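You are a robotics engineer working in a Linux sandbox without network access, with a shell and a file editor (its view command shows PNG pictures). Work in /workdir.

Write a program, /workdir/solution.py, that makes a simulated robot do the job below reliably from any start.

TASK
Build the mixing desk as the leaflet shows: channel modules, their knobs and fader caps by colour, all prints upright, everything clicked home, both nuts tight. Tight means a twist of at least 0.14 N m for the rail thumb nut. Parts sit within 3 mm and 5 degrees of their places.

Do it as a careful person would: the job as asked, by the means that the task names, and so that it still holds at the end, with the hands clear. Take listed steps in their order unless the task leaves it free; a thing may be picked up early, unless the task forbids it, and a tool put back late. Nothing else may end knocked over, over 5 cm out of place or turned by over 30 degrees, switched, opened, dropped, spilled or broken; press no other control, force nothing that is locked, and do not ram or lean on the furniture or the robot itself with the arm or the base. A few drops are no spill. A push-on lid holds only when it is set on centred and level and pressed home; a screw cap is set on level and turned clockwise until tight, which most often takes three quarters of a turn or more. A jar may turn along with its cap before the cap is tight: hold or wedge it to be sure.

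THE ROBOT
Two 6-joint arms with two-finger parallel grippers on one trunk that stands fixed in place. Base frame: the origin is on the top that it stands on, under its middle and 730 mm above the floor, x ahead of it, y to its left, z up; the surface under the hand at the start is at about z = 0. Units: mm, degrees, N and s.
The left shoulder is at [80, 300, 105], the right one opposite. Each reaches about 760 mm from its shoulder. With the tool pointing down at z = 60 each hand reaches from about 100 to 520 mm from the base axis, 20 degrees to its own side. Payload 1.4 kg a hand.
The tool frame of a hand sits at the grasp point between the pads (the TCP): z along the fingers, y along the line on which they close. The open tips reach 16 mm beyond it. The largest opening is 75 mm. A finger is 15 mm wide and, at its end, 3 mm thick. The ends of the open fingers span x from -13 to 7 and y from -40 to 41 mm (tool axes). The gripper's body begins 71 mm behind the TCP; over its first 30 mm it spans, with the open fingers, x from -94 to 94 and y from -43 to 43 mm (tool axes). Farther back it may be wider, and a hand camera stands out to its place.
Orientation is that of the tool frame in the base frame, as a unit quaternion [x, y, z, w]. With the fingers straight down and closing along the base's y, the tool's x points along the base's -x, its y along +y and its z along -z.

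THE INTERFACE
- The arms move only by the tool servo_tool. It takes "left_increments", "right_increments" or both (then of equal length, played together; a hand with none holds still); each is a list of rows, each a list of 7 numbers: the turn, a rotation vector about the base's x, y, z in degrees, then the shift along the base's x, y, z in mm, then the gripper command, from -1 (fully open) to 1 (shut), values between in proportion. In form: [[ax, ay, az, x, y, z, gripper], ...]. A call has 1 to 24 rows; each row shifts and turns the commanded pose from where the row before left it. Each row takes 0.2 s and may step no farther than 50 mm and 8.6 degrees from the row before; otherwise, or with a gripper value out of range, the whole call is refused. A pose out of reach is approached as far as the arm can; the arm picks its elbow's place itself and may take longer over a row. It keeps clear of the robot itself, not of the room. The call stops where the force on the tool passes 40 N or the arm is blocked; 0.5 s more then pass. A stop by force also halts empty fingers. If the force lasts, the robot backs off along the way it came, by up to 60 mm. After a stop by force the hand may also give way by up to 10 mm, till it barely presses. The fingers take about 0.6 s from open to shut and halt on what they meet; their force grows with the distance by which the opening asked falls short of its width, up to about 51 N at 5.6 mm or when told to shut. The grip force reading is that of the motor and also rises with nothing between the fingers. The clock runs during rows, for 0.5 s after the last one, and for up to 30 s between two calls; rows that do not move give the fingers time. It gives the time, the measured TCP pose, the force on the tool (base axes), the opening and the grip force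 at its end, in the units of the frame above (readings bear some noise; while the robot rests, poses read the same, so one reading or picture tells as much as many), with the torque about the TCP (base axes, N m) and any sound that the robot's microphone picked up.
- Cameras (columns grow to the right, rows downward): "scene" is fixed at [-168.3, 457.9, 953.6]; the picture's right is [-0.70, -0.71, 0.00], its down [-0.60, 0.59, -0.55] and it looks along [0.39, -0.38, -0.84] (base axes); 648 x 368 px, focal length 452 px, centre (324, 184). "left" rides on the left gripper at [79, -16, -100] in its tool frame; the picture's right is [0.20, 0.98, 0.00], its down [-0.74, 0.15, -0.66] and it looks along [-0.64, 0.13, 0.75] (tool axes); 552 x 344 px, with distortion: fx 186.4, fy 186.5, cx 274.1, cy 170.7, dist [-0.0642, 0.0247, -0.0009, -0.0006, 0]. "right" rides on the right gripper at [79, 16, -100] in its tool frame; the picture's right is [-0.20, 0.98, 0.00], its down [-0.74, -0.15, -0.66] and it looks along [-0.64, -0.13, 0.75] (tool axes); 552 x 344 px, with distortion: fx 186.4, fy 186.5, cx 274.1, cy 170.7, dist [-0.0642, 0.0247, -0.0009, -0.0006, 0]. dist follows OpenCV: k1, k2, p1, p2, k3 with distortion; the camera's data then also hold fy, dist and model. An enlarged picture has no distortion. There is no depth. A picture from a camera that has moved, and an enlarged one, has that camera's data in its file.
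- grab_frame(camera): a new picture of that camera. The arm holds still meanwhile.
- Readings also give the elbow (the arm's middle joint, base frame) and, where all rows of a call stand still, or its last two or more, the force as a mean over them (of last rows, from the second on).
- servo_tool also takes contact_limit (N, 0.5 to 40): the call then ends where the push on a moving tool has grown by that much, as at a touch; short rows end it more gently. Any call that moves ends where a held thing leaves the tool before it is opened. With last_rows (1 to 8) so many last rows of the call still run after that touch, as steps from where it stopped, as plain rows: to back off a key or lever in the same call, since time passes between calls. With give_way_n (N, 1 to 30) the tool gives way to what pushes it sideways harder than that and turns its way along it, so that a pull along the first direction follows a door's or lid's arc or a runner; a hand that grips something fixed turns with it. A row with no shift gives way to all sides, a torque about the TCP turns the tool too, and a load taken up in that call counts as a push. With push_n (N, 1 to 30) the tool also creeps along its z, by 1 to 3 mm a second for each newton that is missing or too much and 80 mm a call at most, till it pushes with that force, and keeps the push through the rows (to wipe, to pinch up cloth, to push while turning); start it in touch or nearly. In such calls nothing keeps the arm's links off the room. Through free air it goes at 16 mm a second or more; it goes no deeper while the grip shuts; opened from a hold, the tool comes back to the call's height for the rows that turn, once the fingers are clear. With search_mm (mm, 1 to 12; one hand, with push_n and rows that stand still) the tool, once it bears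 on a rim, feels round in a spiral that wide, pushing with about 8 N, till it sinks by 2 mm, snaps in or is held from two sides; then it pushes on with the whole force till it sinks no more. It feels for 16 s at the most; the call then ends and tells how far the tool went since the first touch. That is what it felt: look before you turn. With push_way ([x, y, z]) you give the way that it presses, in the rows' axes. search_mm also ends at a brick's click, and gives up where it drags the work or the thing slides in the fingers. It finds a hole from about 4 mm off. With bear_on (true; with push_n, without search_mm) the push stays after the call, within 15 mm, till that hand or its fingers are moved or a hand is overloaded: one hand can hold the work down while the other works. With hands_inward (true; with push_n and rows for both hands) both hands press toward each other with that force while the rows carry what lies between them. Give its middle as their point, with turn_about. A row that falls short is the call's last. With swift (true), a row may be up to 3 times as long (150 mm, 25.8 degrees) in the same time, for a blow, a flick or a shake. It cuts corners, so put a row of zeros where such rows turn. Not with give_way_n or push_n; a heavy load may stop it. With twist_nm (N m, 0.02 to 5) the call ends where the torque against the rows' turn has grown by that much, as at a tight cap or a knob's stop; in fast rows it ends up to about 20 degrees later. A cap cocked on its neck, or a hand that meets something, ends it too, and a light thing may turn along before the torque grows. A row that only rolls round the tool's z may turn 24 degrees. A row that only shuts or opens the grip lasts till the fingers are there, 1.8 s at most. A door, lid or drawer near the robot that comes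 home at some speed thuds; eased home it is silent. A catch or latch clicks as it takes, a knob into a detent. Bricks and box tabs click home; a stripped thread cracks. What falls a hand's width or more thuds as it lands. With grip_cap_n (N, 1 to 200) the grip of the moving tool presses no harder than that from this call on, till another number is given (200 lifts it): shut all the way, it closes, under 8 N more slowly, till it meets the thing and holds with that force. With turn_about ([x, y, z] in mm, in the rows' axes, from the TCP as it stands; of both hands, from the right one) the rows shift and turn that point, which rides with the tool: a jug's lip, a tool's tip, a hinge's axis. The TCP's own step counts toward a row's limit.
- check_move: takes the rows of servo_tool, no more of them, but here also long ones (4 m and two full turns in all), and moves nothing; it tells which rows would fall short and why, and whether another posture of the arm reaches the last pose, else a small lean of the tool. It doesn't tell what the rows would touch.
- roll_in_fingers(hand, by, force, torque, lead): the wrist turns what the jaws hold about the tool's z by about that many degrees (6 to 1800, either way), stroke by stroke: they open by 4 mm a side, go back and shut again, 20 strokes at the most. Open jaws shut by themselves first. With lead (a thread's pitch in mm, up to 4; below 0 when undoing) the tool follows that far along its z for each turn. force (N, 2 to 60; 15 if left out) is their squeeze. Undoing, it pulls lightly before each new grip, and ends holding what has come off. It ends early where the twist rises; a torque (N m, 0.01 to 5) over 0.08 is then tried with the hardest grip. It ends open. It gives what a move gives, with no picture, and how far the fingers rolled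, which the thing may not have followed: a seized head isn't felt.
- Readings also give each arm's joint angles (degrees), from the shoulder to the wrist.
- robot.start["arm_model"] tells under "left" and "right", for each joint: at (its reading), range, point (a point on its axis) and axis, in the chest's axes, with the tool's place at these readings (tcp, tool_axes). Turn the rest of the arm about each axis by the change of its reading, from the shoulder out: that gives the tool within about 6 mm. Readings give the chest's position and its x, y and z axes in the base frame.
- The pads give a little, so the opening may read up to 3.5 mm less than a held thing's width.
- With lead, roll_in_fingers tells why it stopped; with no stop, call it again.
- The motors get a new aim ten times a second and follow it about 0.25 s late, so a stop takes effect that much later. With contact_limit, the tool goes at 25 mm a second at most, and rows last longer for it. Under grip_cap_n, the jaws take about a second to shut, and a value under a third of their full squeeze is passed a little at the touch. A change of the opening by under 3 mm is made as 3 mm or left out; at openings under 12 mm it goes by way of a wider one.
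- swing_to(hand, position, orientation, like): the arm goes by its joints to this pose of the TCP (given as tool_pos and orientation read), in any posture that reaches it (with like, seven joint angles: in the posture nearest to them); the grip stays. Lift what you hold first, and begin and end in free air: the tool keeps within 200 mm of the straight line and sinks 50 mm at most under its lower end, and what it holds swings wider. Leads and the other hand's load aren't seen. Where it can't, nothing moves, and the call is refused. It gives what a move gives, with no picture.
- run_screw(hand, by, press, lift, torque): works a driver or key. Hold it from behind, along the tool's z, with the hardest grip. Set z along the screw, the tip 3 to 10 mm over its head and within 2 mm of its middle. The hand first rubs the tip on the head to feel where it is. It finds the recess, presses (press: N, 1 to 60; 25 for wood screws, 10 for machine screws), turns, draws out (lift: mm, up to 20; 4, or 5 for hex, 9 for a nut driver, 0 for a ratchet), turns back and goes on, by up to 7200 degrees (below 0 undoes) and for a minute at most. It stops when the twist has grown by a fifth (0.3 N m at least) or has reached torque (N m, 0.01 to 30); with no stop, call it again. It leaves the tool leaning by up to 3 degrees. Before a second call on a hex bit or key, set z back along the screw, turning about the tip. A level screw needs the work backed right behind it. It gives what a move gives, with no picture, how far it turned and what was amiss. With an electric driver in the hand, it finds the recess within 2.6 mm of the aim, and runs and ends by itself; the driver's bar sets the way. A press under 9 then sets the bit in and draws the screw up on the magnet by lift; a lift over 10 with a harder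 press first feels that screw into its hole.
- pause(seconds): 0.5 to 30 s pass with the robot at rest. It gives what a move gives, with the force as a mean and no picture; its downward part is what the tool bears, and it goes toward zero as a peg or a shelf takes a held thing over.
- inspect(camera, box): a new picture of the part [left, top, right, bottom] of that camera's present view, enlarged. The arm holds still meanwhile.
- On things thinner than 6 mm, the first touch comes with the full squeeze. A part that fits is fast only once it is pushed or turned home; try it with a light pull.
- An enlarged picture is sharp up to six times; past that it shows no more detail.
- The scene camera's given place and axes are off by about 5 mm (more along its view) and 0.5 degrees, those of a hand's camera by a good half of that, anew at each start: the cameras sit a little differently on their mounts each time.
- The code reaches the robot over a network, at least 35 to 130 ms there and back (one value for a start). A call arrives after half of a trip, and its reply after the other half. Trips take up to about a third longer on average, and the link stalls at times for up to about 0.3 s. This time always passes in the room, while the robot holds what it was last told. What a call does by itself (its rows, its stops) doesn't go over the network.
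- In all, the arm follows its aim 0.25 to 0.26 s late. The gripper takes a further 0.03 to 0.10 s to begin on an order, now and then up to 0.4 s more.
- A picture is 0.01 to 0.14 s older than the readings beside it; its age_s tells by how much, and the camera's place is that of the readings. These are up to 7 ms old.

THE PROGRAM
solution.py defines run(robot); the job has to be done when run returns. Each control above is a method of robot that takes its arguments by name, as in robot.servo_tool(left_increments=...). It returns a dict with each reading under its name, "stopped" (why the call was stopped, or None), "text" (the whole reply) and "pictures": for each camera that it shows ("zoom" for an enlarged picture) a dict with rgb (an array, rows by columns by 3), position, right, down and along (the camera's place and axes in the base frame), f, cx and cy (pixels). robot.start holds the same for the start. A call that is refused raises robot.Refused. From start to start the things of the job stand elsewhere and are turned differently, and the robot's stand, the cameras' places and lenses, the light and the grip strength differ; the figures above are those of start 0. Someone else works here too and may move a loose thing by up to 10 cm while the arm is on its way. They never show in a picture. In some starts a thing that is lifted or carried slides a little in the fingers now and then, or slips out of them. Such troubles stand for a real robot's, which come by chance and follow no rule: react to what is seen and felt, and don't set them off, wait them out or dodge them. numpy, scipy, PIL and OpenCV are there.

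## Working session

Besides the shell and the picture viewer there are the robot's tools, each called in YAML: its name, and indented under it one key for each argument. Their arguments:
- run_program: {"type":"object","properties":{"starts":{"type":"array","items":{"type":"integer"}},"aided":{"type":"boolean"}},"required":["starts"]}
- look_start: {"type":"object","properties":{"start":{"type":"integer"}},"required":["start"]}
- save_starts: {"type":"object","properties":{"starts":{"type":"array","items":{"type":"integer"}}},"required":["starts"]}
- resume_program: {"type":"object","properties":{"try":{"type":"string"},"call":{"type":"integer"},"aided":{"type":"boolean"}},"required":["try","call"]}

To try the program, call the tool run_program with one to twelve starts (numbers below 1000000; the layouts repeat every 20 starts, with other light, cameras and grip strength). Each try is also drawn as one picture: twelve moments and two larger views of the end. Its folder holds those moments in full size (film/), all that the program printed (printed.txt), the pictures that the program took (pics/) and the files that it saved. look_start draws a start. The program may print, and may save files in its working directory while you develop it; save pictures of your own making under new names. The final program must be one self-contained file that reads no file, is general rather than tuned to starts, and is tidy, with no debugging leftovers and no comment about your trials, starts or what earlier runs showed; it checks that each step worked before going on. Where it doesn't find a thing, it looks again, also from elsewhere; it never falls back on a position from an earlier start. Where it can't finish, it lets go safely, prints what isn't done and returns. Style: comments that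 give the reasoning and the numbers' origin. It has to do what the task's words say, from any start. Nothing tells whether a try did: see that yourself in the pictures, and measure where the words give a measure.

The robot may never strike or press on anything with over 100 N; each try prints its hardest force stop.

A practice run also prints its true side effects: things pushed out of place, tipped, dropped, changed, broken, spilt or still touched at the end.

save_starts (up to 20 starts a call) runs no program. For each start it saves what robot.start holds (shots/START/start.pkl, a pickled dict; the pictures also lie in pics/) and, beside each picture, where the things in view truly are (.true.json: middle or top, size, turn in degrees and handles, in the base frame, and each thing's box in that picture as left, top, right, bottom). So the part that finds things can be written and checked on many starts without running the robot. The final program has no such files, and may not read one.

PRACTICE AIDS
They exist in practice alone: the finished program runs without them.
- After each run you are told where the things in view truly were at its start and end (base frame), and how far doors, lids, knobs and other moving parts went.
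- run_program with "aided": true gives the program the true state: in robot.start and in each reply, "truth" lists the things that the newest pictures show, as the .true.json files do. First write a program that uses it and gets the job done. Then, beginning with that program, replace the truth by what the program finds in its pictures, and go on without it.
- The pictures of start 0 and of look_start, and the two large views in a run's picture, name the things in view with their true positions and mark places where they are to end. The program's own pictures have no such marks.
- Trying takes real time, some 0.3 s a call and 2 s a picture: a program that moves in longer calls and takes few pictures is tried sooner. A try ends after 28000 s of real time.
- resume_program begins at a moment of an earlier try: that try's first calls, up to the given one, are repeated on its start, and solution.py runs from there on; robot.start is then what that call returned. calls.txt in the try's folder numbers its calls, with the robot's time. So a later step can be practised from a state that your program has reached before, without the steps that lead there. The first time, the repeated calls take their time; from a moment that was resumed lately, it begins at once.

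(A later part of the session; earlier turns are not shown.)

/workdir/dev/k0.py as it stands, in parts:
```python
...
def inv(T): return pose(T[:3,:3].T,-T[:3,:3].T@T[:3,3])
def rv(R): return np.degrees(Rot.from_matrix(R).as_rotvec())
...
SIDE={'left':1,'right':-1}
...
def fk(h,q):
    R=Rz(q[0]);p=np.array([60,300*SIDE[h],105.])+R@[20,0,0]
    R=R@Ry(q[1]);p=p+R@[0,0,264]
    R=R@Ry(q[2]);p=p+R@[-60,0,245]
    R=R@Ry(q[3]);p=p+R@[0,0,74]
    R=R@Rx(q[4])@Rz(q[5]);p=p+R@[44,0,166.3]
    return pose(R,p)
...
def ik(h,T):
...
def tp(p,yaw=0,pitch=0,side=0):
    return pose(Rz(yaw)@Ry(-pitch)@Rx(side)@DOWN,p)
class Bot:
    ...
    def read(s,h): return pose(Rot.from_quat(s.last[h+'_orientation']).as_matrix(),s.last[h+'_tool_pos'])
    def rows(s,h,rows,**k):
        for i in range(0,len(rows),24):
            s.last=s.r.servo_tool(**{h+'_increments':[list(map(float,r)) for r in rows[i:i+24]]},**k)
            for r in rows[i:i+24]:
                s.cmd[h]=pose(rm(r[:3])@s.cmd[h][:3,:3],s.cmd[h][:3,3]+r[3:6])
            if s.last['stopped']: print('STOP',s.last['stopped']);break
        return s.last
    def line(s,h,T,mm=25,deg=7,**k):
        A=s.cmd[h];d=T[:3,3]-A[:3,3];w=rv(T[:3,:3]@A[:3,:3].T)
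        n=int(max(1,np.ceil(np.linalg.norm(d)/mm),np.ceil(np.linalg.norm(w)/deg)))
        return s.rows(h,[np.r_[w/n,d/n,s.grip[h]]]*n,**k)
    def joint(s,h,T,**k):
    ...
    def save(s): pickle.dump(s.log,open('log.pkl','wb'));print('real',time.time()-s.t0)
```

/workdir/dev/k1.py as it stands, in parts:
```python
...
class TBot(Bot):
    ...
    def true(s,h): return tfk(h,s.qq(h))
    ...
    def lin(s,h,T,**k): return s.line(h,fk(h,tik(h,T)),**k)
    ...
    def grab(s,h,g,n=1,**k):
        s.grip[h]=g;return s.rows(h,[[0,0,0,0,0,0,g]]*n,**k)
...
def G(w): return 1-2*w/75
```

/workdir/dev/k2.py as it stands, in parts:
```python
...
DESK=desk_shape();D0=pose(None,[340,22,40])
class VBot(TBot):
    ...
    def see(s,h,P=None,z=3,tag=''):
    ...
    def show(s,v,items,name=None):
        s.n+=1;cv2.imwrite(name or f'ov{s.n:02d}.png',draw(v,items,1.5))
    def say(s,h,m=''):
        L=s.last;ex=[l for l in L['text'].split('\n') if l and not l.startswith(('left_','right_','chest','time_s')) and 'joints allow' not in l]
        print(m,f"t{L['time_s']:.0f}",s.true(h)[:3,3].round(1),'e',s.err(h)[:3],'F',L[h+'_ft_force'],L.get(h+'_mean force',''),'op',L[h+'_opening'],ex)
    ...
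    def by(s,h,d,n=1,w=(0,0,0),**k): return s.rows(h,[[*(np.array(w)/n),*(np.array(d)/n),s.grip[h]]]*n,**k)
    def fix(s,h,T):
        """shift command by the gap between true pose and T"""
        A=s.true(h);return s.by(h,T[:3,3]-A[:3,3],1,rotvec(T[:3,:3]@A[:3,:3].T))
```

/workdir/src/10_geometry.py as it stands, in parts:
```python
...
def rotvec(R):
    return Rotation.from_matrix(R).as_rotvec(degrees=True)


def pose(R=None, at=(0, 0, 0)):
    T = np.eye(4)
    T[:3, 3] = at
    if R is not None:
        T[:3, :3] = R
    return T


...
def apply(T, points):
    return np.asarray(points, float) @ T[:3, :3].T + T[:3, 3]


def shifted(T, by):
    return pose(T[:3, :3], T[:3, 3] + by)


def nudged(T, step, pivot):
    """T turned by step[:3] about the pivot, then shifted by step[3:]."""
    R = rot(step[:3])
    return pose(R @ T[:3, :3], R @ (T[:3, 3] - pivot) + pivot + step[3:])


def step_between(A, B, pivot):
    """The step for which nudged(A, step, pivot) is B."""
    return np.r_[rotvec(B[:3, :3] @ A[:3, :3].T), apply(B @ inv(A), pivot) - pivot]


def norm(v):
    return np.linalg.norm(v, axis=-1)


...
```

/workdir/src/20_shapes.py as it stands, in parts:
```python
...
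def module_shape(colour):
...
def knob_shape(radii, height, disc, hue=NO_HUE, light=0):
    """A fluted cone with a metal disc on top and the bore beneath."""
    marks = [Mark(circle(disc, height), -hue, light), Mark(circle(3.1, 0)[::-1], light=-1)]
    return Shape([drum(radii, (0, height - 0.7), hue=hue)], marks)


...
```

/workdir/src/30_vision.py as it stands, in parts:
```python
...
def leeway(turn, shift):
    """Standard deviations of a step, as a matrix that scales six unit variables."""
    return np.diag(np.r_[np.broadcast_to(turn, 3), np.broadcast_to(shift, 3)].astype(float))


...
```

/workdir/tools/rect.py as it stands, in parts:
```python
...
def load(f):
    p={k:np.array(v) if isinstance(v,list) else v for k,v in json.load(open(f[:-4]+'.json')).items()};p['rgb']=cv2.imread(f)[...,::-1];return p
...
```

```bash
cd /workdir; cat > solution.py <<'E'
import sys;sys.path.insert(0,'/workdir/dev')
from k2 import *
def run(robot):
    b=VBot(robot,(1,-1));h='left';M=module_shape('red')
    rel=pose(b.true(h)[:3,:3].T,[-2.5,0.5,21.7])
    b.by(h,[0,-20,12],3);C0=b.cmd[h].copy();out=open('o.txt','w');ref={}
    def meas(m):
        T=b.true(h);v=b.see(h,T[:3,3]+[-15,-10,-10],1.5);v.blockers.append((M,T@rel))
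        g=fit([(DESK,D0)],[v],leeway(1,3));P=D0@inv(g.T)@T;ref.setdefault('P',P)
        tip=[0,0,32]
        print(m,'cmd',apply(b.cmd[h],tip)-apply(C0,tip),'read',apply(b.read(h),tip)-apply(C0,tip),'true',apply(P,tip)-apply(ref['P'],tip),rotvec(P[:3,:3]@ref['P'][:3,:3].T),file=out,flush=True)
    meas('0');b.last=robot.pause(seconds=3);meas('pause')
    for ax in (1,0):
        e=np.eye(3)[ax]
        for s in (1,1,1,1,1,-1,-1,-1,-1,-1): b.by(h,e*s*1.2);meas(f'{ax} {s:+d}')
        b.last=robot.pause(seconds=3);meas('pause')
    def dither(a):
        q=k0.ik(h,b.cmd[h]);P=[b.cmd[h]]+[k0.fk(h,q+k*a*np.array([1,.6,-.8,1.5,2,2])) for k in (1,-.8,.6,-.45,.3,-.2,.1,0)]
        b.rows(h,[np.r_[rotvec(B[:3,:3]@A[:3,:3].T),B[:3,3]-A[:3,3],1] for A,B in zip(P,P[1:])])
    for d in ([0,0,0],[0,1,0],[0,1,0],[1,0,0],[1,0,0],[-2,-2,0]):
        b.by(h,d);dither(1);meas(f'dither {d}')
    b.by(h,[0,0,-4],2);meas('dn4');b.by(h,[0,0,-4],2);meas('dn4')
    b.save()
E
```

```text
(no output)
```

resume_program:
  try: "009_start11"
  call: 24

```text
start 11: the program ran to its end; ended at 75 s after 70 calls; force stops 0; side effects: desk red is still touched; picture: runs/011_start11/film.png
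truly, at the start (base frame, mm): module clamp rail middle [101.0, 62.0, 10.0], turned 91.0 degrees; red channel module middle [379.0, 346.0, 34.0], turned -90.0 degrees; red channel knob middle [223.0, -213.0, 19.0], turned -90.0 degrees; red fader cap middle [214.0, 218.0, 18.0], turned 177.0 degrees; green channel module middle [379.0, 407.0, 34.0], turned -90.0 degrees; yellow channel module middle [379.0, 224.0, 34.0], turned -90.0 degrees; green channel knob middle [165.0, -156.0, 19.0], turned 11.0 degrees; green fader cap middle [199.0, 271.0, 18.0], turned 21.0 degrees; blue channel module middle [379.0, 285.0, 34.0], turned -90.0 degrees; blue channel knob middle [207.0, -258.0, 19.0], turned 10.0 degrees; yellow channel knob middle [222.0, -352.0, 9.0], turned 5.0 degrees; rail thumb nut middle [377.0, -163.0, 18.0], turned -122.0 degrees; rail thumb nut middle [353.0, -235.0, 18.0], turned -90.0 degrees; level meter module middle [433.0, -183.0, 29.0], turned -90.0 degrees; plug-in battery pack middle [498.0, -264.0, 29.0], turned 96.0 degrees; stub aerial middle [353.0, -295.0, 59.0], turned -90.0 degrees
truly, at the end (base frame, mm): module clamp rail middle [101.0, 62.0, 10.0], turned 91.0 degrees; red channel module middle [303.0, 124.0, 79.0], turned -89.0 degrees; red channel knob middle [223.0, -213.0, 19.0], turned -90.0 degrees; red fader cap middle [214.0, 218.0, 18.0], turned 177.0 degrees; green channel module middle [379.0, 407.0, 34.0], turned -90.0 degrees; yellow channel module middle [379.0, 224.0, 34.0], turned -90.0 degrees; green channel knob middle [165.0, -156.0, 19.0], turned 11.0 degrees; green fader cap middle [199.0, 271.0, 18.0], turned 21.0 degrees; yellow fader cap middle [257.0, 384.0, 18.0], turned 39.0 degrees; blue channel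 module middle [379.0, 285.0, 34.0], turned -90.0 degrees; blue channel knob middle [207.0, -258.0, 19.0], turned 10.0 degrees; blue fader cap middle [197.0, 355.0, 18.0], turned -99.0 degrees; yellow channel knob middle [222.0, -352.0, 9.0], turned 5.0 degrees; rail thumb nut middle [377.0, -163.0, 18.0], turned -122.0 degrees; rail thumb nut middle [353.0, -235.0, 18.0], turned -90.0 degrees; level meter module middle [433.0, -183.0, 29.0], turned -90.0 degrees
real 130.70808839797974
```

```bash
cd /workdir; cat runs/011_start11/o.txt
```

```text
0 cmd [0. 0. 0.] read [-2.39  6.82  0.02] true [0. 0. 0.] [0. 0. 0.]
pause cmd [0. 0. 0.] read [-2.39  6.82  0.12] true [-0.03  0.02  0.06] [ 0.02  0.01 -0.  ]
1 +1 cmd [0.  1.2 0. ] read [-2.15  7.42  0.32] true [-0.01  0.19  0.4 ] [-0.02  0.17 -0.14]
1 +1 cmd [0.  2.4 0. ] read [-1.55  8.06  0.62] true [-0.    0.38  0.49] [-0.17  0.27 -0.32]
1 +1 cmd [0.  3.6 0. ] read [-1.55  8.43  0.21] true [0.01 0.36 0.  ] [-0.38  0.1  -0.35]
1 +1 cmd [0.  4.8 0. ] read [-1.38  8.77  0.41] true [0.09 0.48 0.28] [-0.59  0.12 -0.46]
1 +1 cmd [0. 6. 0.] read [-1.08  9.07  0.71] true [0.31 0.55 0.6 ] [-0.9   0.15 -0.59]
1 -1 cmd [0.  4.8 0. ] read [-1.28  8.67  0.91] true [0.36 0.53 0.77] [-0.9   0.15 -0.59]
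1 -1 cmd [0.  3.6 0. ] read [-1.58  7.67  1.31] true [0.46 0.31 1.41] [-0.93  0.14 -0.43]
1 -1 cmd [0.  2.4 0. ] read [-1.24  7.14  1.11] true [0.83 0.12 1.31] [-0.8   0.27 -0.27]
1 -1 cmd [0.  1.2 0. ] read [-1.35  6.93  1.11] true [0.78 0.   1.29] [-0.5   0.25 -0.12]
1 -1 cmd [0. 0. 0.] read [-1.45  6.76  1.22] true [ 0.76 -0.04  1.31] [-0.29  0.22 -0.01]
pause cmd [0. 0. 0.] read [-1.45  6.76  1.22] true [ 0.77 -0.03  1.31] [-0.25  0.22 -0.03]
0 +1 cmd [1.2 0.  0. ] read [-1.41  6.76  1.42] true [0.75 0.03 1.52] [-0.15  0.4  -0.03]
0 +1 cmd [2.4 0.  0. ] read [-1.24  6.92  1.62] true [0.78 0.08 1.72] [-0.04  0.6  -0.04]
0 +1 cmd [3.6 0.  0. ] read [-0.71  7.18  2.02] true [1.2  0.14 1.92] [ 0.03  0.73 -0.07]
0 +1 cmd [4.8 0.  0. ] read [-0.11  7.28  1.92] true [1.93 0.14 1.8 ] [-0.03  0.74 -0.08]
0 +1 cmd [6. 0. 0.] read [0.83 7.28 2.12] true [2.8  0.15 1.97] [ 0.    0.89 -0.1 ]
0 -1 cmd [4.8 0.  0. ] read [0.89 7.08 1.12] true [3.16 0.12 1.11] [ 0.    0.75 -0.06]
0 -1 cmd [3.6 0.  0. ] read [0.86 6.92 1.02] true [3.18 0.1  0.98] [-0.06  0.66 -0.06]
0 -1 cmd [2.4 0.  0. ] read [0.91 6.72 0.72] true [3.31 0.04 0.42] [-0.07  0.22 -0.04]
0 -1 cmd [1.2 0.  0. ] read [0.27 6.59 0.82] true [ 2.86 -0.03  0.61] [0.17 0.06 0.06]
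0 -1 cmd [0. 0. 0.] read [-0.23  6.89  1.12] true [2.33 0.02 0.9 ] [ 0.05  0.02 -0.02]
pause cmd [0. 0. 0.] read [-0.23  6.89  1.02] true [2.29 0.04 0.88] [ 0.04  0.01 -0.02]
dither [0, 0, 0] cmd [ 0. -0. -0.] read [-1.39  6.72  0.82] true [ 0.75 -0.23  0.76] [-0.19  0.12  0.14]
dither [0, 1, 0] cmd [0. 1. 0.] read [-1.91  7.09  1.21] true [0.21 0.15 1.36] [-0.38  0.33 -0.19]
dither [0, 1, 0] cmd [0. 2. 0.] read [-1.85  7.13  1.21] true [ 0.19 -0.1   1.04] [-0.45  0.25  0.  ]
dither [1, 0, 0] cmd [1. 2. 0.] read [-1.11  7.04  0.61] true [ 1.21 -0.    0.68] [-0.74  0.41 -0.15]
dither [1, 0, 0] cmd [2. 2. 0.] read [0.33 7.13 1.61] true [2.59 0.04 1.66] [-0.56  0.46 -0.14]
dither [-2, -2, 0] cmd [ 0.  0. -0.] read [-1.05  7.06  0.82] true [1.1  0.22 0.69] [-0.2   0.28 -0.17]
dn4 cmd [ 0.  0. -4.] read [-1.39  6.76 -3.18] true [ 0.63 -0.17 -3.02] [-0.19  0.04  0.12]
dn4 cmd [ 0.  0. -8.] read [-1.29  6.46 -5.68] true [ 0.78 -0.32 -5.34] [-0.18 -0.13  0.23]
```

```bash
cd /workdir; cat > solution.py <<'E'
import sys;sys.path.insert(0,'/workdir/dev')
from k0 import *
def run(robot):
    b=Bot(robot);H=('left','right');q0={h:ik(h,tp([300,280*SIDE[h],135],0,10)) for h in H};log=[]
    for h in H: b.joint(h,fk(h,q0[h]))
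    cur=np.zeros(6)
    def qq(h):
        q=b.q(h);T=fk(h,q);T[:3,3]=b.last[h+'_tool_pos'];return ik(h,T)
    def go(d,n=1,tag=''):
        nonlocal cur
        k={}
        for h in H:
            P=[fk(h,q0[h]+cur+(d-cur)*i/n) for i in range(n+1)]
            k[h+'_increments']=[[*map(float,rv(B[:3,:3]@A[:3,:3].T)),*map(float,B[:3,3]-A[:3,3]),-1] for A,B in zip(P,P[1:])]
        b.last=robot.servo_tool(**k);cur=d.copy()
        log.append(dict(tag=tag,d=d.copy(),q={h:b.q(h)-q0[h] for h in H},qq={h:qq(h)-q0[h] for h in H},F={h:b.last[h+'_ft_force']+b.last[h+'_torque'] for h in H}))
    st=np.array([.25,-.25,-.25,.4,.4,.4])
    for s,n in ((1,10),(-1,20),(1,14)):
        for i in range(n): go(cur+s*st,tag='slow')
    for n in (2,4,10):
        for s in (1,0,-1,0): go(s*st*np.array([20,8,8,10,10,10]),n,tag=f'n{n}')
    pickle.dump(log,open('j.pkl','wb'))
E
```

```text
(no output)
```

run_program:
  starts: [11,1,24]

```text
start 11: the program ran to its end; ended at 56 s after 58 calls; force stops 0; side effects: none; picture: runs/012_start11/film.png
truly, at the start (base frame, mm): module clamp rail middle [101.0, 62.0, 10.0], turned 91.0 degrees; red channel module middle [379.0, 346.0, 34.0], turned -90.0 degrees; red channel knob middle [223.0, -213.0, 19.0], turned -90.0 degrees; red fader cap middle [214.0, 218.0, 18.0], turned 177.0 degrees; green channel module middle [379.0, 407.0, 34.0], turned -90.0 degrees; yellow channel module middle [379.0, 224.0, 34.0], turned -90.0 degrees; green channel knob middle [165.0, -156.0, 19.0], turned 11.0 degrees; green fader cap middle [199.0, 271.0, 18.0], turned 21.0 degrees; blue channel module middle [379.0, 285.0, 34.0], turned -90.0 degrees; blue channel knob middle [207.0, -258.0, 19.0], turned 10.0 degrees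; yellow channel knob middle [222.0, -352.0, 9.0], turned 5.0 degrees; rail thumb nut middle [377.0, -163.0, 18.0], turned -122.0 degrees; rail thumb nut middle [353.0, -235.0, 18.0], turned -90.0 degrees; level meter module middle [433.0, -183.0, 29.0], turned -90.0 degrees; plug-in battery pack middle [498.0, -264.0, 29.0], turned 96.0 degrees; stub aerial middle [353.0, -295.0, 59.0], turned -90.0 degrees
truly, at the end (base frame, mm): module clamp rail middle [101.0, 62.0, 10.0], turned 91.0 degrees; red channel module middle [379.0, 346.0, 34.0], turned -90.0 degrees; red channel knob middle [223.0, -213.0, 19.0], turned -90.0 degrees; red fader cap middle [214.0, 218.0, 18.0], turned 177.0 degrees; green channel module middle [379.0, 407.0, 34.0], turned -90.0 degrees; yellow channel module middle [379.0, 224.0, 34.0], turned -90.0 degrees; green channel knob middle [165.0, -156.0, 19.0], turned 11.0 degrees; green fader cap middle [199.0, 271.0, 18.0], turned 21.0 degrees; blue channel module middle [379.0, 285.0, 34.0], turned -90.0 degrees; blue channel knob middle [207.0, -258.0, 19.0], turned 10.0 degrees; blue fader cap middle [197.0, 355.0, 18.0], turned -100.0 degrees; yellow channel knob middle [222.0, -352.0, 9.0], turned 5.0 degrees; rail thumb nut middle [377.0, -163.0, 18.0], turned -122.0 degrees; rail thumb nut middle [353.0, -235.0, 18.0], turned -90.0 degrees; level meter module middle [433.0, -183.0, 29.0], turned -90.0 degrees; plug-in battery pack middle [498.0, -264.0, 29.0], turned 96.0 degrees

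start 1: the program ran to its end; ended at 58 s after 58 calls; force stops 0; side effects: none; picture: runs/012_start1/film.png
truly, at the start (base frame, mm): module clamp rail middle [145.0, -44.0, 10.0], turned -80.0 degrees; red channel module middle [429.0, 246.0, 34.0], turned -90.0 degrees; red channel knob middle [228.0, -273.0, 19.0], turned 116.0 degrees; red fader cap middle [199.0, 68.0, 14.0], turned -101.0 degrees; green channel module middle [429.0, 307.0, 34.0], turned -90.0 degrees; yellow channel module middle [429.0, 124.0, 34.0], turned -90.0 degrees; green channel knob middle [239.0, -225.0, 19.0], turned 147.0 degrees; green fader cap middle [198.0, 205.0, 14.0], turned 124.0 degrees; yellow fader cap middle [237.0, 294.0, 18.0], turned 124.0 degrees; blue channel module middle [429.0, 185.0, 34.0], turned -90.0 degrees; blue channel knob middle [273.0, -360.0, 19.0], turned -90.0 degrees; blue fader cap middle [254.0, 230.0, 18.0], turned 15.0 degrees; yellow channel knob middle [268.0, -391.0, 19.0], turned 6.0 degrees; rail thumb nut middle [403.0, -275.0, 18.0], turned -90.0 degrees; rail thumb nut middle [403.0, -335.0, 18.0], turned -90.0 degrees; level meter module middle [521.0, -320.0, 27.0], turned 66.0 degrees
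truly, at the end (base frame, mm): module clamp rail middle [145.0, -44.0, 10.0], turned -80.0 degrees; red channel module middle [429.0, 246.0, 34.0], turned -90.0 degrees; red channel knob middle [228.0, -273.0, 19.0], turned 116.0 degrees; red fader cap middle [199.0, 68.0, 14.0], turned -101.0 degrees; green channel module middle [429.0, 307.0, 34.0], turned -90.0 degrees; yellow channel module middle [429.0, 124.0, 34.0], turned -90.0 degrees; green channel knob middle [239.0, -225.0, 19.0], turned 147.0 degrees; green fader cap middle [198.0, 205.0, 14.0], turned 124.0 degrees; yellow fader cap middle [237.0, 294.0, 18.0], turned 124.0 degrees; blue channel module middle [429.0, 185.0, 34.0], turned -90.0 degrees; blue channel knob middle [273.0, -360.0, 19.0], turned -90.0 degrees; blue fader cap middle [254.0, 230.0, 18.0], turned 15.0 degrees; yellow channel knob middle [268.0, -391.0, 19.0], turned 6.0 degrees; rail thumb nut middle [403.0, -275.0, 18.0], turned -90.0 degrees; rail thumb nut middle [403.0, -335.0, 18.0], turned -90.0 degrees; level meter module middle [521.0, -320.0, 27.0], turned 66.0 degrees

start 24: the program ran to its end; ended at 57 s after 58 calls; force stops 0; side effects: none; picture: runs/012_start24/film.png
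truly, at the start (base frame, mm): module clamp rail middle [171.0, 12.0, 9.0], turned 77.0 degrees; red channel module middle [429.0, 346.0, 34.0], turned -90.0 degrees; red channel knob middle [248.0, -195.0, 19.0], turned 155.0 degrees; red fader cap middle [193.0, 178.0, 8.0], turned -108.0 degrees; green channel module middle [429.0, 407.0, 34.0], turned -90.0 degrees; yellow channel module middle [429.0, 224.0, 34.0], turned -90.0 degrees; green channel knob middle [166.0, -165.0, 9.0], turned 117.0 degrees; green fader cap middle [219.0, 239.0, 18.0], turned 40.0 degrees; blue channel module middle [429.0, 285.0, 34.0], turned -90.0 degrees; blue channel knob middle [197.0, -248.0, 9.0], turned -170.0 degrees; yellow channel knob middle [207.0, -339.0, 9.0], turned 155.0 degrees; rail thumb nut middle [403.0, -175.0, 18.0], turned -90.0 degrees; rail thumb nut middle [438.0, -238.0, 18.0], turned -120.0 degrees; level meter module middle [483.0, -183.0, 29.0], turned -90.0 degrees; plug-in battery pack middle [538.0, -264.0, 29.0], turned 98.0 degrees; stub aerial middle [403.0, -295.0, 59.0], turned -90.0 degrees
truly, at the end (base frame, mm): module clamp rail middle [171.0, 12.0, 9.0], turned 77.0 degrees; red channel module middle [429.0, 346.0, 34.0], turned -90.0 degrees; red channel knob middle [248.0, -195.0, 19.0], turned 155.0 degrees; red fader cap middle [193.0, 178.0, 8.0], turned -108.0 degrees; green channel module middle [429.0, 407.0, 34.0], turned -90.0 degrees; yellow channel module middle [429.0, 224.0, 34.0], turned -90.0 degrees; green channel knob middle [166.0, -165.0, 9.0], turned 117.0 degrees; green fader cap middle [219.0, 239.0, 18.0], turned 40.0 degrees; blue channel module middle [429.0, 285.0, 34.0], turned -90.0 degrees; blue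 channel knob middle [197.0, -248.0, 9.0], turned -170.0 degrees; blue fader cap middle [219.0, 365.0, 18.0], turned -142.0 degrees; yellow channel knob middle [207.0, -339.0, 9.0], turned 155.0 degrees; rail thumb nut middle [403.0, -175.0, 18.0], turned -90.0 degrees; rail thumb nut middle [438.0, -238.0, 18.0], turned -120.0 degrees; level meter module middle [483.0, -183.0, 29.0], turned -90.0 degrees; plug-in battery pack middle [538.0, -264.0, 29.0], turned 98.0 degrees
```

```bash
cd /workdir; python -c "import matplotlib; print(matplotlib.__version__)"; cat > /tmp/a.py <<'E'
import pickle,numpy as np,cv2
np.set_printoptions(suppress=True,linewidth=220,precision=2)
im=np.full((6*220,6*330,3),255,np.uint8)
for r,(s,h) in enumerate([(s,h) for s in (11,1,24) for h in ('left','right')]):
    L=pickle.load(open(f'/workdir/runs/012_start{s}/j.pkl','rb'))
    for j in range(6):
        sc=(2.8,2.8,2.8,4.4,4.4,4.4)[j]
        P=lambda x,y:(int(j*330+165+x/sc*150),int(r*220+110-y*70))
        cv2.line(im,P(-sc,0),P(sc,0),(200,200,200));cv2.line(im,P(-sc,1),P(sc,1),(230,230,230));cv2.line(im,P(-sc,-1),P(sc,-1),(230,230,230))
        for key,col in (('q',(0,0,255)),('qq',(255,0,0))):
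            cv2.polylines(im,[np.array([P(e['d'][j],e[key][h][j]-e['d'][j]) for e in L if e['tag']=='slow'])],False,col)
    if s==11:
        for e in L:
            if e['tag']!='slow': print(h,e['tag'],e['d'],e['qq'][h]-e['d'])
cv2.imwrite('/workdir/view/a.png',im)
E
python /tmp/a.py
```

```text
left n2 [ 5. -2. -2.  4.  4.  4.] [ 0.11 -0.27  0.3  -0.26 -0.22 -0.06]
left n2 [ 0. -0. -0.  0.  0.  0.] [ 0.04 -0.21  0.05  0.13  0.17  0.07]
left n2 [-5.  2.  2. -4. -4. -4.] [ 0.07 -0.46  0.28 -0.05  0.18  0.  ]
left n2 [ 0. -0. -0.  0.  0.  0.] [ 0.01 -0.4   0.25 -0.19 -0.12 -0.26]
left n4 [ 5. -2. -2.  4.  4.  4.] [-0.03 -0.05  0.23 -0.11 -0.23 -0.1 ]
left n4 [ 0. -0. -0.  0.  0.  0.] [-0.07 -0.12  0.11 -0.12  0.29  0.16]
left n4 [-5.  2.  2. -4. -4. -4.] [ 0.06  0.01 -0.22  0.28  0.39  0.29]
left n4 [ 0. -0. -0.  0.  0.  0.] [-0.   -0.26  0.23 -0.1  -0.12  0.03]
left n10 [ 5. -2. -2.  4.  4.  4.] [-0.37  0.19  0.04 -0.16 -0.63 -0.64]
left n10 [ 0. -0. -0.  0.  0.  0.] [-0.03  0.1  -0.23  0.29  0.08  0.01]
left n10 [-5.  2.  2. -4. -4. -4.] [-0.02  0.19 -0.29  0.27  0.18  0.31]
left n10 [ 0. -0. -0.  0.  0.  0.] [-0.38  0.07 -0.04 -0.06 -0.32 -0.65]
right n2 [ 5. -2. -2.  4.  4.  4.] [-0.16  0.14 -0.04 -0.13 -0.27 -0.39]
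right n2 [ 0. -0. -0.  0.  0.  0.] [-0.27 -0.16  0.14  0.09  0.23 -0.2 ]
right n2 [-5.  2.  2. -4. -4. -4.] [-0.2  -0.09 -0.05  0.    0.02 -0.03]
right n2 [ 0. -0. -0.  0.  0.  0.] [-0.26  0.06 -0.14 -0.04  0.03 -0.5 ]
right n4 [ 5. -2. -2.  4.  4.  4.] [-0.37  0.34 -0.29  0.13 -0.38 -0.7 ]
right n4 [ 0. -0. -0.  0.  0.  0.] [ 0.06  0.09 -0.38  0.35  0.21  0.22]
right n4 [-5.  2.  2. -4. -4. -4.] [ 0.28 -0.12 -0.35  0.44  0.53  0.35]
right n4 [ 0. -0. -0.  0.  0.  0.] [ 0.04  0.36 -0.29  0.01 -0.17  0.01]
right n10 [ 5. -2. -2.  4.  4.  4.] [-0.06  0.42 -0.11 -0.13 -0.37 -0.19]
right n10 [ 0. -0. -0.  0.  0.  0.] [ 0.06  0.25 -0.45  0.37  0.21 -0.07]
right n10 [-5.  2.  2. -4. -4. -4.] [ 0.15 -0.2  -0.07  0.34  0.51  0.22]
right n10 [ 0. -0. -0.  0.  0.  0.] [-0.24  0.04 -0.01 -0.06 -0.39 -0.57]Traceback (most recent call last):
  File "<string>", line 1, in <module>
    import matplotlib; print(matplotlib.__version__)
    ^^^^^^^^^^^^^^^^^
ModuleNotFoundError: No module named 'matplotlib'
```

View /workdir/view/a.png

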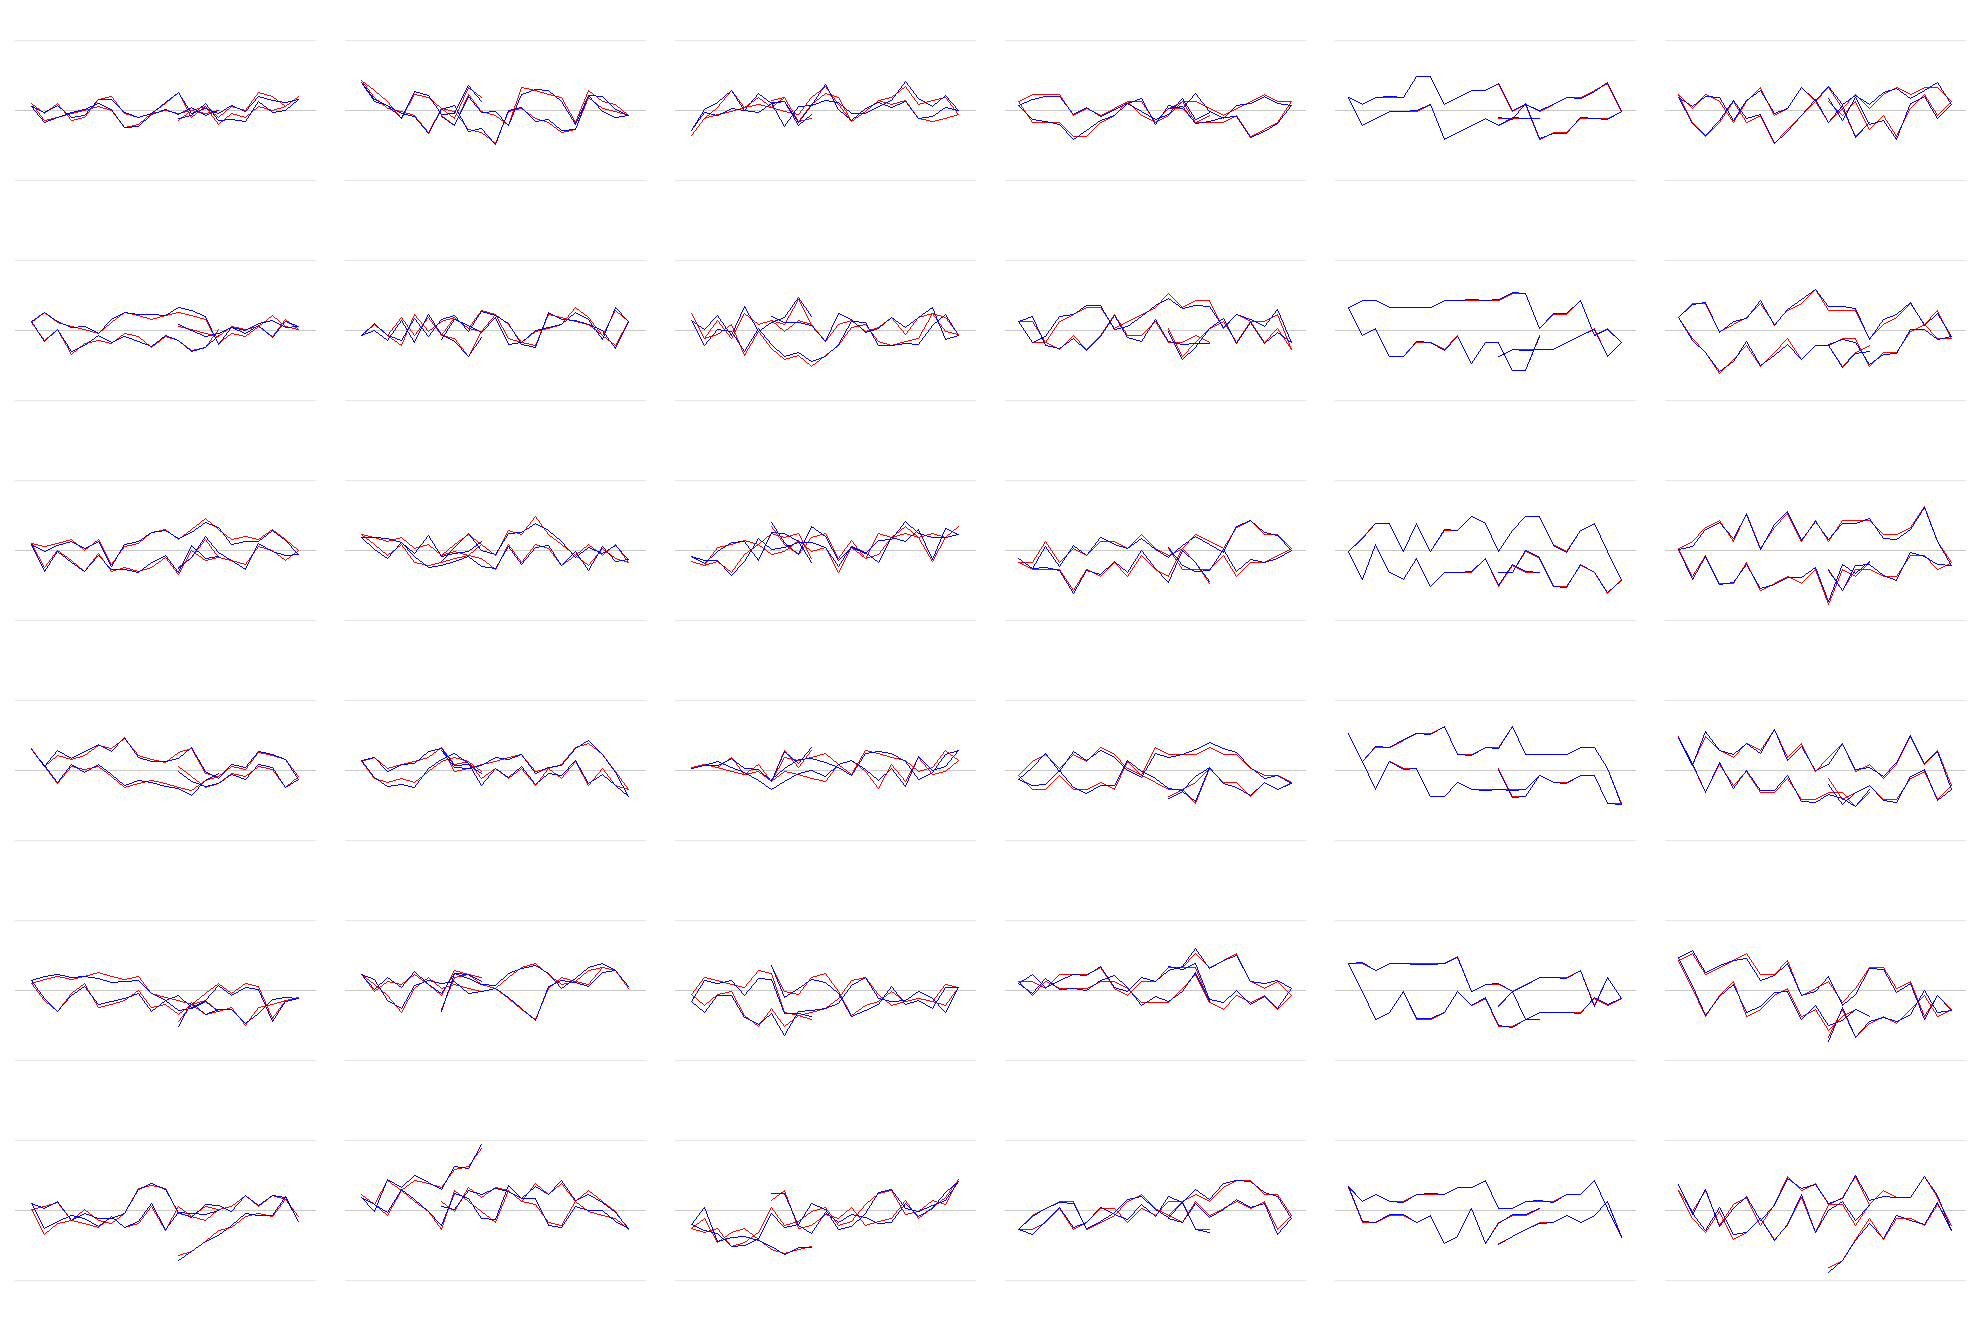

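```bash
cd /workdir; cat > solution.py <<'E'
import sys;sys.path.insert(0,'/workdir/dev')
from k2 import *
def run(robot):
    b=VBot(robot);out=open('o.txt','w');rng=np.random.default_rng(1);tip=[0,0,20];log=[]
    for h,at in (('left',[300,110,80]),('right',[290,-40,80])):
        b.grip[h]=G(20);b.go(h,tp(np.add(at,[0,0,40])));b.go(h,tp(at));ref={}
        def rd(): return apply(k0.fk(h,b.qq(h)),tip)
        def meas(m):
            T=b.true(h);v=b.see(h,T[:3,3]+[-15,0,-10],1.5)
            g=fit([(DESK,D0)],[v],leeway(1,3));P=D0@inv(g.T)@T
            print(m,'true-read',apply(P,tip)-apply(T,tip),rotvec(P[:3,:3]@T[:3,:3].T),file=out,flush=True);log.append((h,b.qq(h),P))
        p0=rd();meas('0')
        for trial in range(9):
            goal=p0+np.r_[rng.uniform(-2,2,2),0];es=[]
            for it in range(10):
                e=goal-rd();es.append(e[:2].round(1).tolist())
                if norm(e[:2])<.25:break
                q=k0.ik(h,b.cmd[h]);J=np.stack([(apply(k0.fk(h,q+.01*d),tip)-apply(k0.fk(h,q),tip))*100 for d in np.eye(6)],1)
                W=[np.array([1,1,1,1,1,1.]),np.array([1,0,1,0,0,0.]),np.array([0,0,0,1,1,2.])][trial%3]
                A=J[:2]*W;d=W*(A.T@np.linalg.solve(A@A.T+1e-3*np.eye(2),e[:2]))
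                T=k0.fk(h,q+d);b.line(h,T);log.append((h,b.qq(h),None,q+d))
            print(trial%3,es,file=out);meas('')
        b.go(h,tp(np.add(at,[0,0,50])));b.go(h,tp([300,250*k0.SIDE[h],135],0,10))
    pickle.dump(log,open('j.pkl','wb'))
E
```

```text
(no output)
```

run_program:
  starts: [11]

```text
start 11: the program crashed; ended at 104 s after 147 calls; force stops 0; side effects: none; picture: runs/013_start11/film.png
truly, at the start (base frame, mm): module clamp rail middle [101.0, 62.0, 10.0], turned 91.0 degrees; red channel module middle [379.0, 346.0, 34.0], turned -90.0 degrees; red channel knob middle [223.0, -213.0, 19.0], turned -90.0 degrees; red fader cap middle [214.0, 218.0, 18.0], turned 177.0 degrees; green channel module middle [379.0, 407.0, 34.0], turned -90.0 degrees; yellow channel module middle [379.0, 224.0, 34.0], turned -90.0 degrees; green channel knob middle [165.0, -156.0, 19.0], turned 11.0 degrees; green fader cap middle [199.0, 271.0, 18.0], turned 21.0 degrees; blue channel module middle [379.0, 285.0, 34.0], turned -90.0 degrees; blue channel knob middle [207.0, -258.0, 19.0], turned 10.0 degrees; yellow channel knob middle [222.0, -352.0, 9.0], turned 5.0 degrees; rail thumb nut middle [377.0, -163.0, 18.0], turned -122.0 degrees; rail thumb nut middle [353.0, -235.0, 18.0], turned -90.0 degrees; level meter module middle [433.0, -183.0, 29.0], turned -90.0 degrees; plug-in battery pack middle [498.0, -264.0, 29.0], turned 96.0 degrees; stub aerial middle [353.0, -295.0, 59.0], turned -90.0 degrees
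truly, at the end (base frame, mm): module clamp rail middle [101.0, 62.0, 10.0], turned 91.0 degrees; red channel module middle [379.0, 346.0, 34.0], turned -90.0 degrees; red channel knob middle [223.0, -213.0, 19.0], turned -90.0 degrees; red fader cap middle [214.0, 218.0, 18.0], turned 177.0 degrees; green channel module middle [379.0, 407.0, 34.0], turned -90.0 degrees; yellow channel module middle [379.0, 224.0, 34.0], turned -90.0 degrees; green channel knob middle [165.0, -156.0, 19.0], turned 11.0 degrees; green fader cap middle [199.0, 271.0, 18.0], turned 21.0 degrees; blue channel module middle [379.0, 285.0, 34.0], turned -90.0 degrees; blue channel knob middle [207.0, -258.0, 19.0], turned 10.0 degrees; blue fader cap middle [197.0, 355.0, 18.0], turned -100.0 degrees; yellow channel knob middle [222.0, -352.0, 9.0], turned 5.0 degrees; rail thumb nut middle [377.0, -163.0, 18.0], turned -122.0 degrees; rail thumb nut middle [353.0, -235.0, 18.0], turned -90.0 degrees; level meter module middle [433.0, -183.0, 29.0], turned -90.0 degrees; plug-in battery pack middle [498.0, -264.0, 29.0], turned 96.0 degrees
Traceback (most recent call last):
  File "solution.py", line 23, in run
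    b.go(h,tp(np.add(at,[0,0,50])));b.go(h,tp([300,250*k0.SIDE[h],135],0,10))
    ~~~~^^^^^^^^^^^^^^^^^^^^^^^^^^^
  File "/workdir/dev/k1.py", line 15, in go
    def go(s,h,T,**k): return s.joint(h,fk(h,tik(h,T)),**k)
                              ~~~~~~~^^^^^^^^^^^^^^^^^^^^^^
  File "/workdir/dev/k0.py", line 59, in joint
    a=ik(h,s.cmd[h]);b=ik(h,T);assert ok(b,1),b
                                      ~~^^^^^
AssertionError: [43.12 25.6  70.42 88.41  0.85 41.38]
```

```bash
cd /workdir; cat runs/013_start11/o.txt
```

```text
0 true-read [ 0.28  0.41 -0.37] [-0.15  0.05  0.07]
0 [[0.0, 1.8], [-0.3, 0.3], [-0.8, -0.1], [-0.4, -0.2], [-0.2, -0.1]]
 true-read [-0.09 -0.18 -0.49] [-0.08  0.01 -0.08]
1 [[-1.7, -0.1], [0.2, -0.5], [-0.2, 0.2], [-0.2, 0.2], [0.5, 0.2], [-0.3, -0.3], [-0.2, -0.4], [-0.2, -0.4], [0.9, 0.3], [0.4, 0.0]]
 true-read [-0.09 -0.48 -0.3 ] [-0.1   0.03 -0.07]
2 [[-0.1, -2.0], [0.1, -0.1]]
 true-read [-0.05  0.1  -0.3 ] [-0.04  0.12 -0.1 ]
0 [[2.1, -0.2], [1.1, -0.2], [-0.6, 0.5], [-0.6, 0.1], [-0.7, 0.2], [1.0, -0.5], [-0.1, 0.2]]
 true-read [-0.13 -0.48 -0.29] [-0.11  0.03 -0.15]
1 [[-1.2, -1.3], [-0.6, -0.3], [0.5, -0.6], [-0.4, 0.3], [-0.4, 0.3], [0.7, 0.3], [-0.2, 0.4], [-0.3, -0.2], [-0.1, -0.0]]
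 true-read [ 0.09 -0.18 -0.49] [-0.08  0.06 -0.06]
2 [[0.7, 2.0], [0.8, 0.2], [0.8, 0.3], [0.1, -0.5], [0.1, -0.5], [-1.2, -0.1], [-0.9, 0.4], [0.1, -0.6], [0.2, -0.3], [1.6, 0.1]]
 true-read [-0.21  0.01 -0.21] [-0.14  0.18 -0.01]
0 [[-2.5, 2.0], [-0.5, 0.4], [0.7, -0.3], [0.2, 0.1]]
 true-read [ 0.13 -0.19 -0.57] [-0.16  0.07 -0.04]
1 [[0.1, -1.3], [-1.0, 0.4], [1.3, -0.8], [-0.6, -0.1], [-0.6, 0.2], [0.4, 0.3], [0.4, 0.3], [0.2, -1.2], [-0.3, 1.3], [-0.3, -0.1]]
 true-read [-0.37 -0.33 -0.24] [-0.17  0.06 -0.11]
2 [[-0.7, -0.4], [0.9, -0.6], [0.7, -0.1], [-0.9, -0.1], [-0.5, -0.1], [0.0, 0.2]]
 true-read [ 0.47  0.04 -0.77] [-0.08  0.01 -0.02]
0 true-read [-0.59  0.34 -0.57] [ 0.02 -0.07  0.19]
0 [[-1.2, -1.0], [0.1, 0.9], [-0.3, 0.4], [-0.3, 0.3], [-0.4, 0.3], [-0.5, 0.2], [0.4, 0.1], [-0.2, 0.1], [-0.0, -0.1]]
 true-read [ 0.14  0.19 -0.78] [ 0.05 -0.1   0.06]
1 [[2.2, 0.0], [0.1, -0.3], [-0.2, -0.1]]
 true-read [-0.92  0.93 -0.94] [ 0.05 -0.14  0.35]
2 [[-1.2, 2.7], [0.5, 1.3], [-0.0, -0.4], [-0.3, 0.1], [0.5, -0.1], [0.0, -0.3], [0.0, -0.3], [0.0, -0.3], [0.0, -0.3], [0.0, -0.3]]
 true-read [ 0.21 -0.01 -0.9 ] [-0.01 -0.04  0.13]
0 [[2.1, -1.5], [0.1, 0.3], [0.0, 0.0]]
 true-read [-0.75  0.93 -0.89] [-0.04 -0.01  0.21]
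1 [[-1.7, -1.8], [-0.4, -0.1], [-0.3, 0.1], [-0.3, 0.1], [-0.3, 0.1], [0.8, -0.2], [-0.2, -0.3], [-0.2, -0.3], [0.1, 0.4], [-0.4, 0.4]]
 true-read [-0.39  0.32 -0.9 ] [ 0.05 -0.07  0.22]
2 [[-1.6, 3.0], [-0.2, 0.7], [0.1, 0.3], [-0.5, 0.1], [0.1, -0.1]]
 true-read [ 0.3  -0.14 -0.96] [-0.01 -0.04  0.18]
0 [[1.5, -3.5], [0.8, -0.4], [0.8, 0.0], [0.3, 0.4], [-0.8, -1.0], [0.9, 1.0], [-0.1, -0.8], [-0.4, -0.3], [-0.4, -0.3], [-0.4, -0.3]]
 true-read [-0.14  0.72 -1.01] [ 0.12 -0.08  0.28]
1 [[1.7, 3.5], [-0.3, 0.3], [-0.7, -0.0], [-0.3, -0.8], [0.4, 1.2], [-0.7, -0.1], [-0.4, -0.3], [0.3, -0.4], [0.1, -0.1]]
 true-read [ 0.31 -0.11 -1.01] [0.03 0.01 0.04]
2 [[0.1, 0.5], [0.1, 0.4], [0.1, 0.4], [-0.4, -0.4], [-0.1, -0.4], [0.3, 1.0], [0.7, 0.3], [-0.6, -0.2], [-0.2, -0.4], [0.4, -0.2]]
 true-read [ 0.31 -0.05 -0.82] [ 0.05 -0.02  0.01]
```

```bash
cd /workdir
cat >> dev/k2.py <<'E'
    def pick(s,h,S,T0,grasp,w,spread,z=5,fixed=()):
        """grasp: tool pose in the part's frame"""
        s.grip[h]=G(w);T=T0;A=T@grasp
        s.go(h,shifted(A,[0,0,70]));vs=[]
        for up in (45,22):
            s.lin(h,shifted(T@grasp,[0,0,up]));vs=[s.see(h,apply(T,S.centre),z)];f=fit([(S,T)],vs,spread);T=f.T;print('seen',T[:3,3],round(f.score,2))
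        s.lin(h,T@grasp,mm=10);s.fix(h,T@grasp);s.grab(h,1);s.say(h,'shut');B=s.true(h)
        rel=inv(B)@T;s.by(h,[0,0,70],4)
        B=s.true(h);v=s.see(h,apply(B@rel,S.centre),z);f=fit([(S,B@rel)],[v],leeway(1.5,1.5));print('rel',rel[:3,3],(inv(B)@f.T)[:3,3],round(f.score,2));s.show(v,[(S,f.T)])
        return inv(B)@f.T
    def meas(s,h,S,rel,seat,fixed=(),z=2,show=False):
        T=s.true(h);v=s.see(h,apply(T@rel,[0,0,0]),z)
        items=[(DESK,D0)]+[(a,D0@b) for a,b in fixed];v.blockers+=[(S,T@rel)]+items
        v.blockers=[x for x in v.blockers if x[0] is not DESK]
        g=fit(items,[v],leeway(.3,1.5),pivot=apply(D0,seat[:3,3]))
        if show: s.show(v,[(S,T@rel)]+[(a,g.T@inv(D0)@b) for a,b in items])
        return step_between(g.T@seat,T@rel,(T@rel)[:3,3]),g
    def align(s,h,S,rel,seat,off,fixed=(),tol=.3,z=2,rot_=(1,1,1)):
        for it in range(10):
            e,g=s.meas(h,S,rel,seat,fixed,z,it==0);d=np.array(off)-e[3:]
            if norm(d[:2])<tol and abs(d[2])<1: break
            P=(s.true(h)@rel)[:3,3];C=s.cmd[h];w=-e[:3]*rot_*(it<2)
            s.line(h,nudged(C,np.r_[w,d*[.9,.9,.7]],C[:3,3]+P-s.true(h)[:3,3]))
        print('aligned',it,e,round(g.score,2),g.count);return e
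    def dip(s,h,mm):
        q=k0.ik(h,s.cmd[h]);r=norm(s.cmd[h][:2,3]-[60,300*k0.SIDE[h]])-20;q[1]+=np.degrees(mm/r);s.line(h,k0.fk(h,q),mm=2)
    def heard(s): return [l for l in s.last['text'].split('\n') if l.startswith('heard')]
E
cat > solution.py <<'E'
import sys;sys.path.insert(0,'/workdir/dev')
from k2 import *
def run(robot):
    b=VBot(robot);h='right';S=knob_shape((8.9,8.1),17,6.95,PAINTS['red'],1)
    rel=b.pick(h,S,pose(None,[233,-214,4]),tp([0,0,21],0),34,leeway(.2,[3,3,1]),6)
    seat=pose(None,[*PHONES_SHAFT,11.3]);b.go(h,D0@shifted(seat,[0,0,25])@inv(rel));b.lin(h,D0@shifted(seat,[0,0,3])@inv(rel))
    for off in (2.6,2.0,1.5,1.0,.5,0):
        b.align(h,S,rel,seat,[0,off,1.5],rot_=(1,1,0));b.dip(h,4);done=False
        for k in range(3):
            b.by(h,[0,0,-3],2);e,g=b.meas(h,S,rel,seat);print(off,e[3:],b.last[h+'_ft_force'],b.heard())
        if e[5]<-3: break
        b.by(h,[0,0,13],3)
    for k in range(5):
        b.by(h,[0,0,-3],2);e,g=b.meas(h,S,rel,seat);print(off,e[3:],b.last[h+'_ft_force'],b.heard())
        if b.heard():break
    b.by(h,[0,0,3]);b.grab(h,G(34));b.by(h,[0,0,30],3);v=b.see(h,apply(D0@seat,[0,0,0]),6);f=fit([(S,D0@shifted(seat,[0,0,-10]))],[v],leeway(.5,2));print(f.T[:3,3]);b.show(v,[(S,f.T)])
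    b.save()
E
```

```text
(no output)
```

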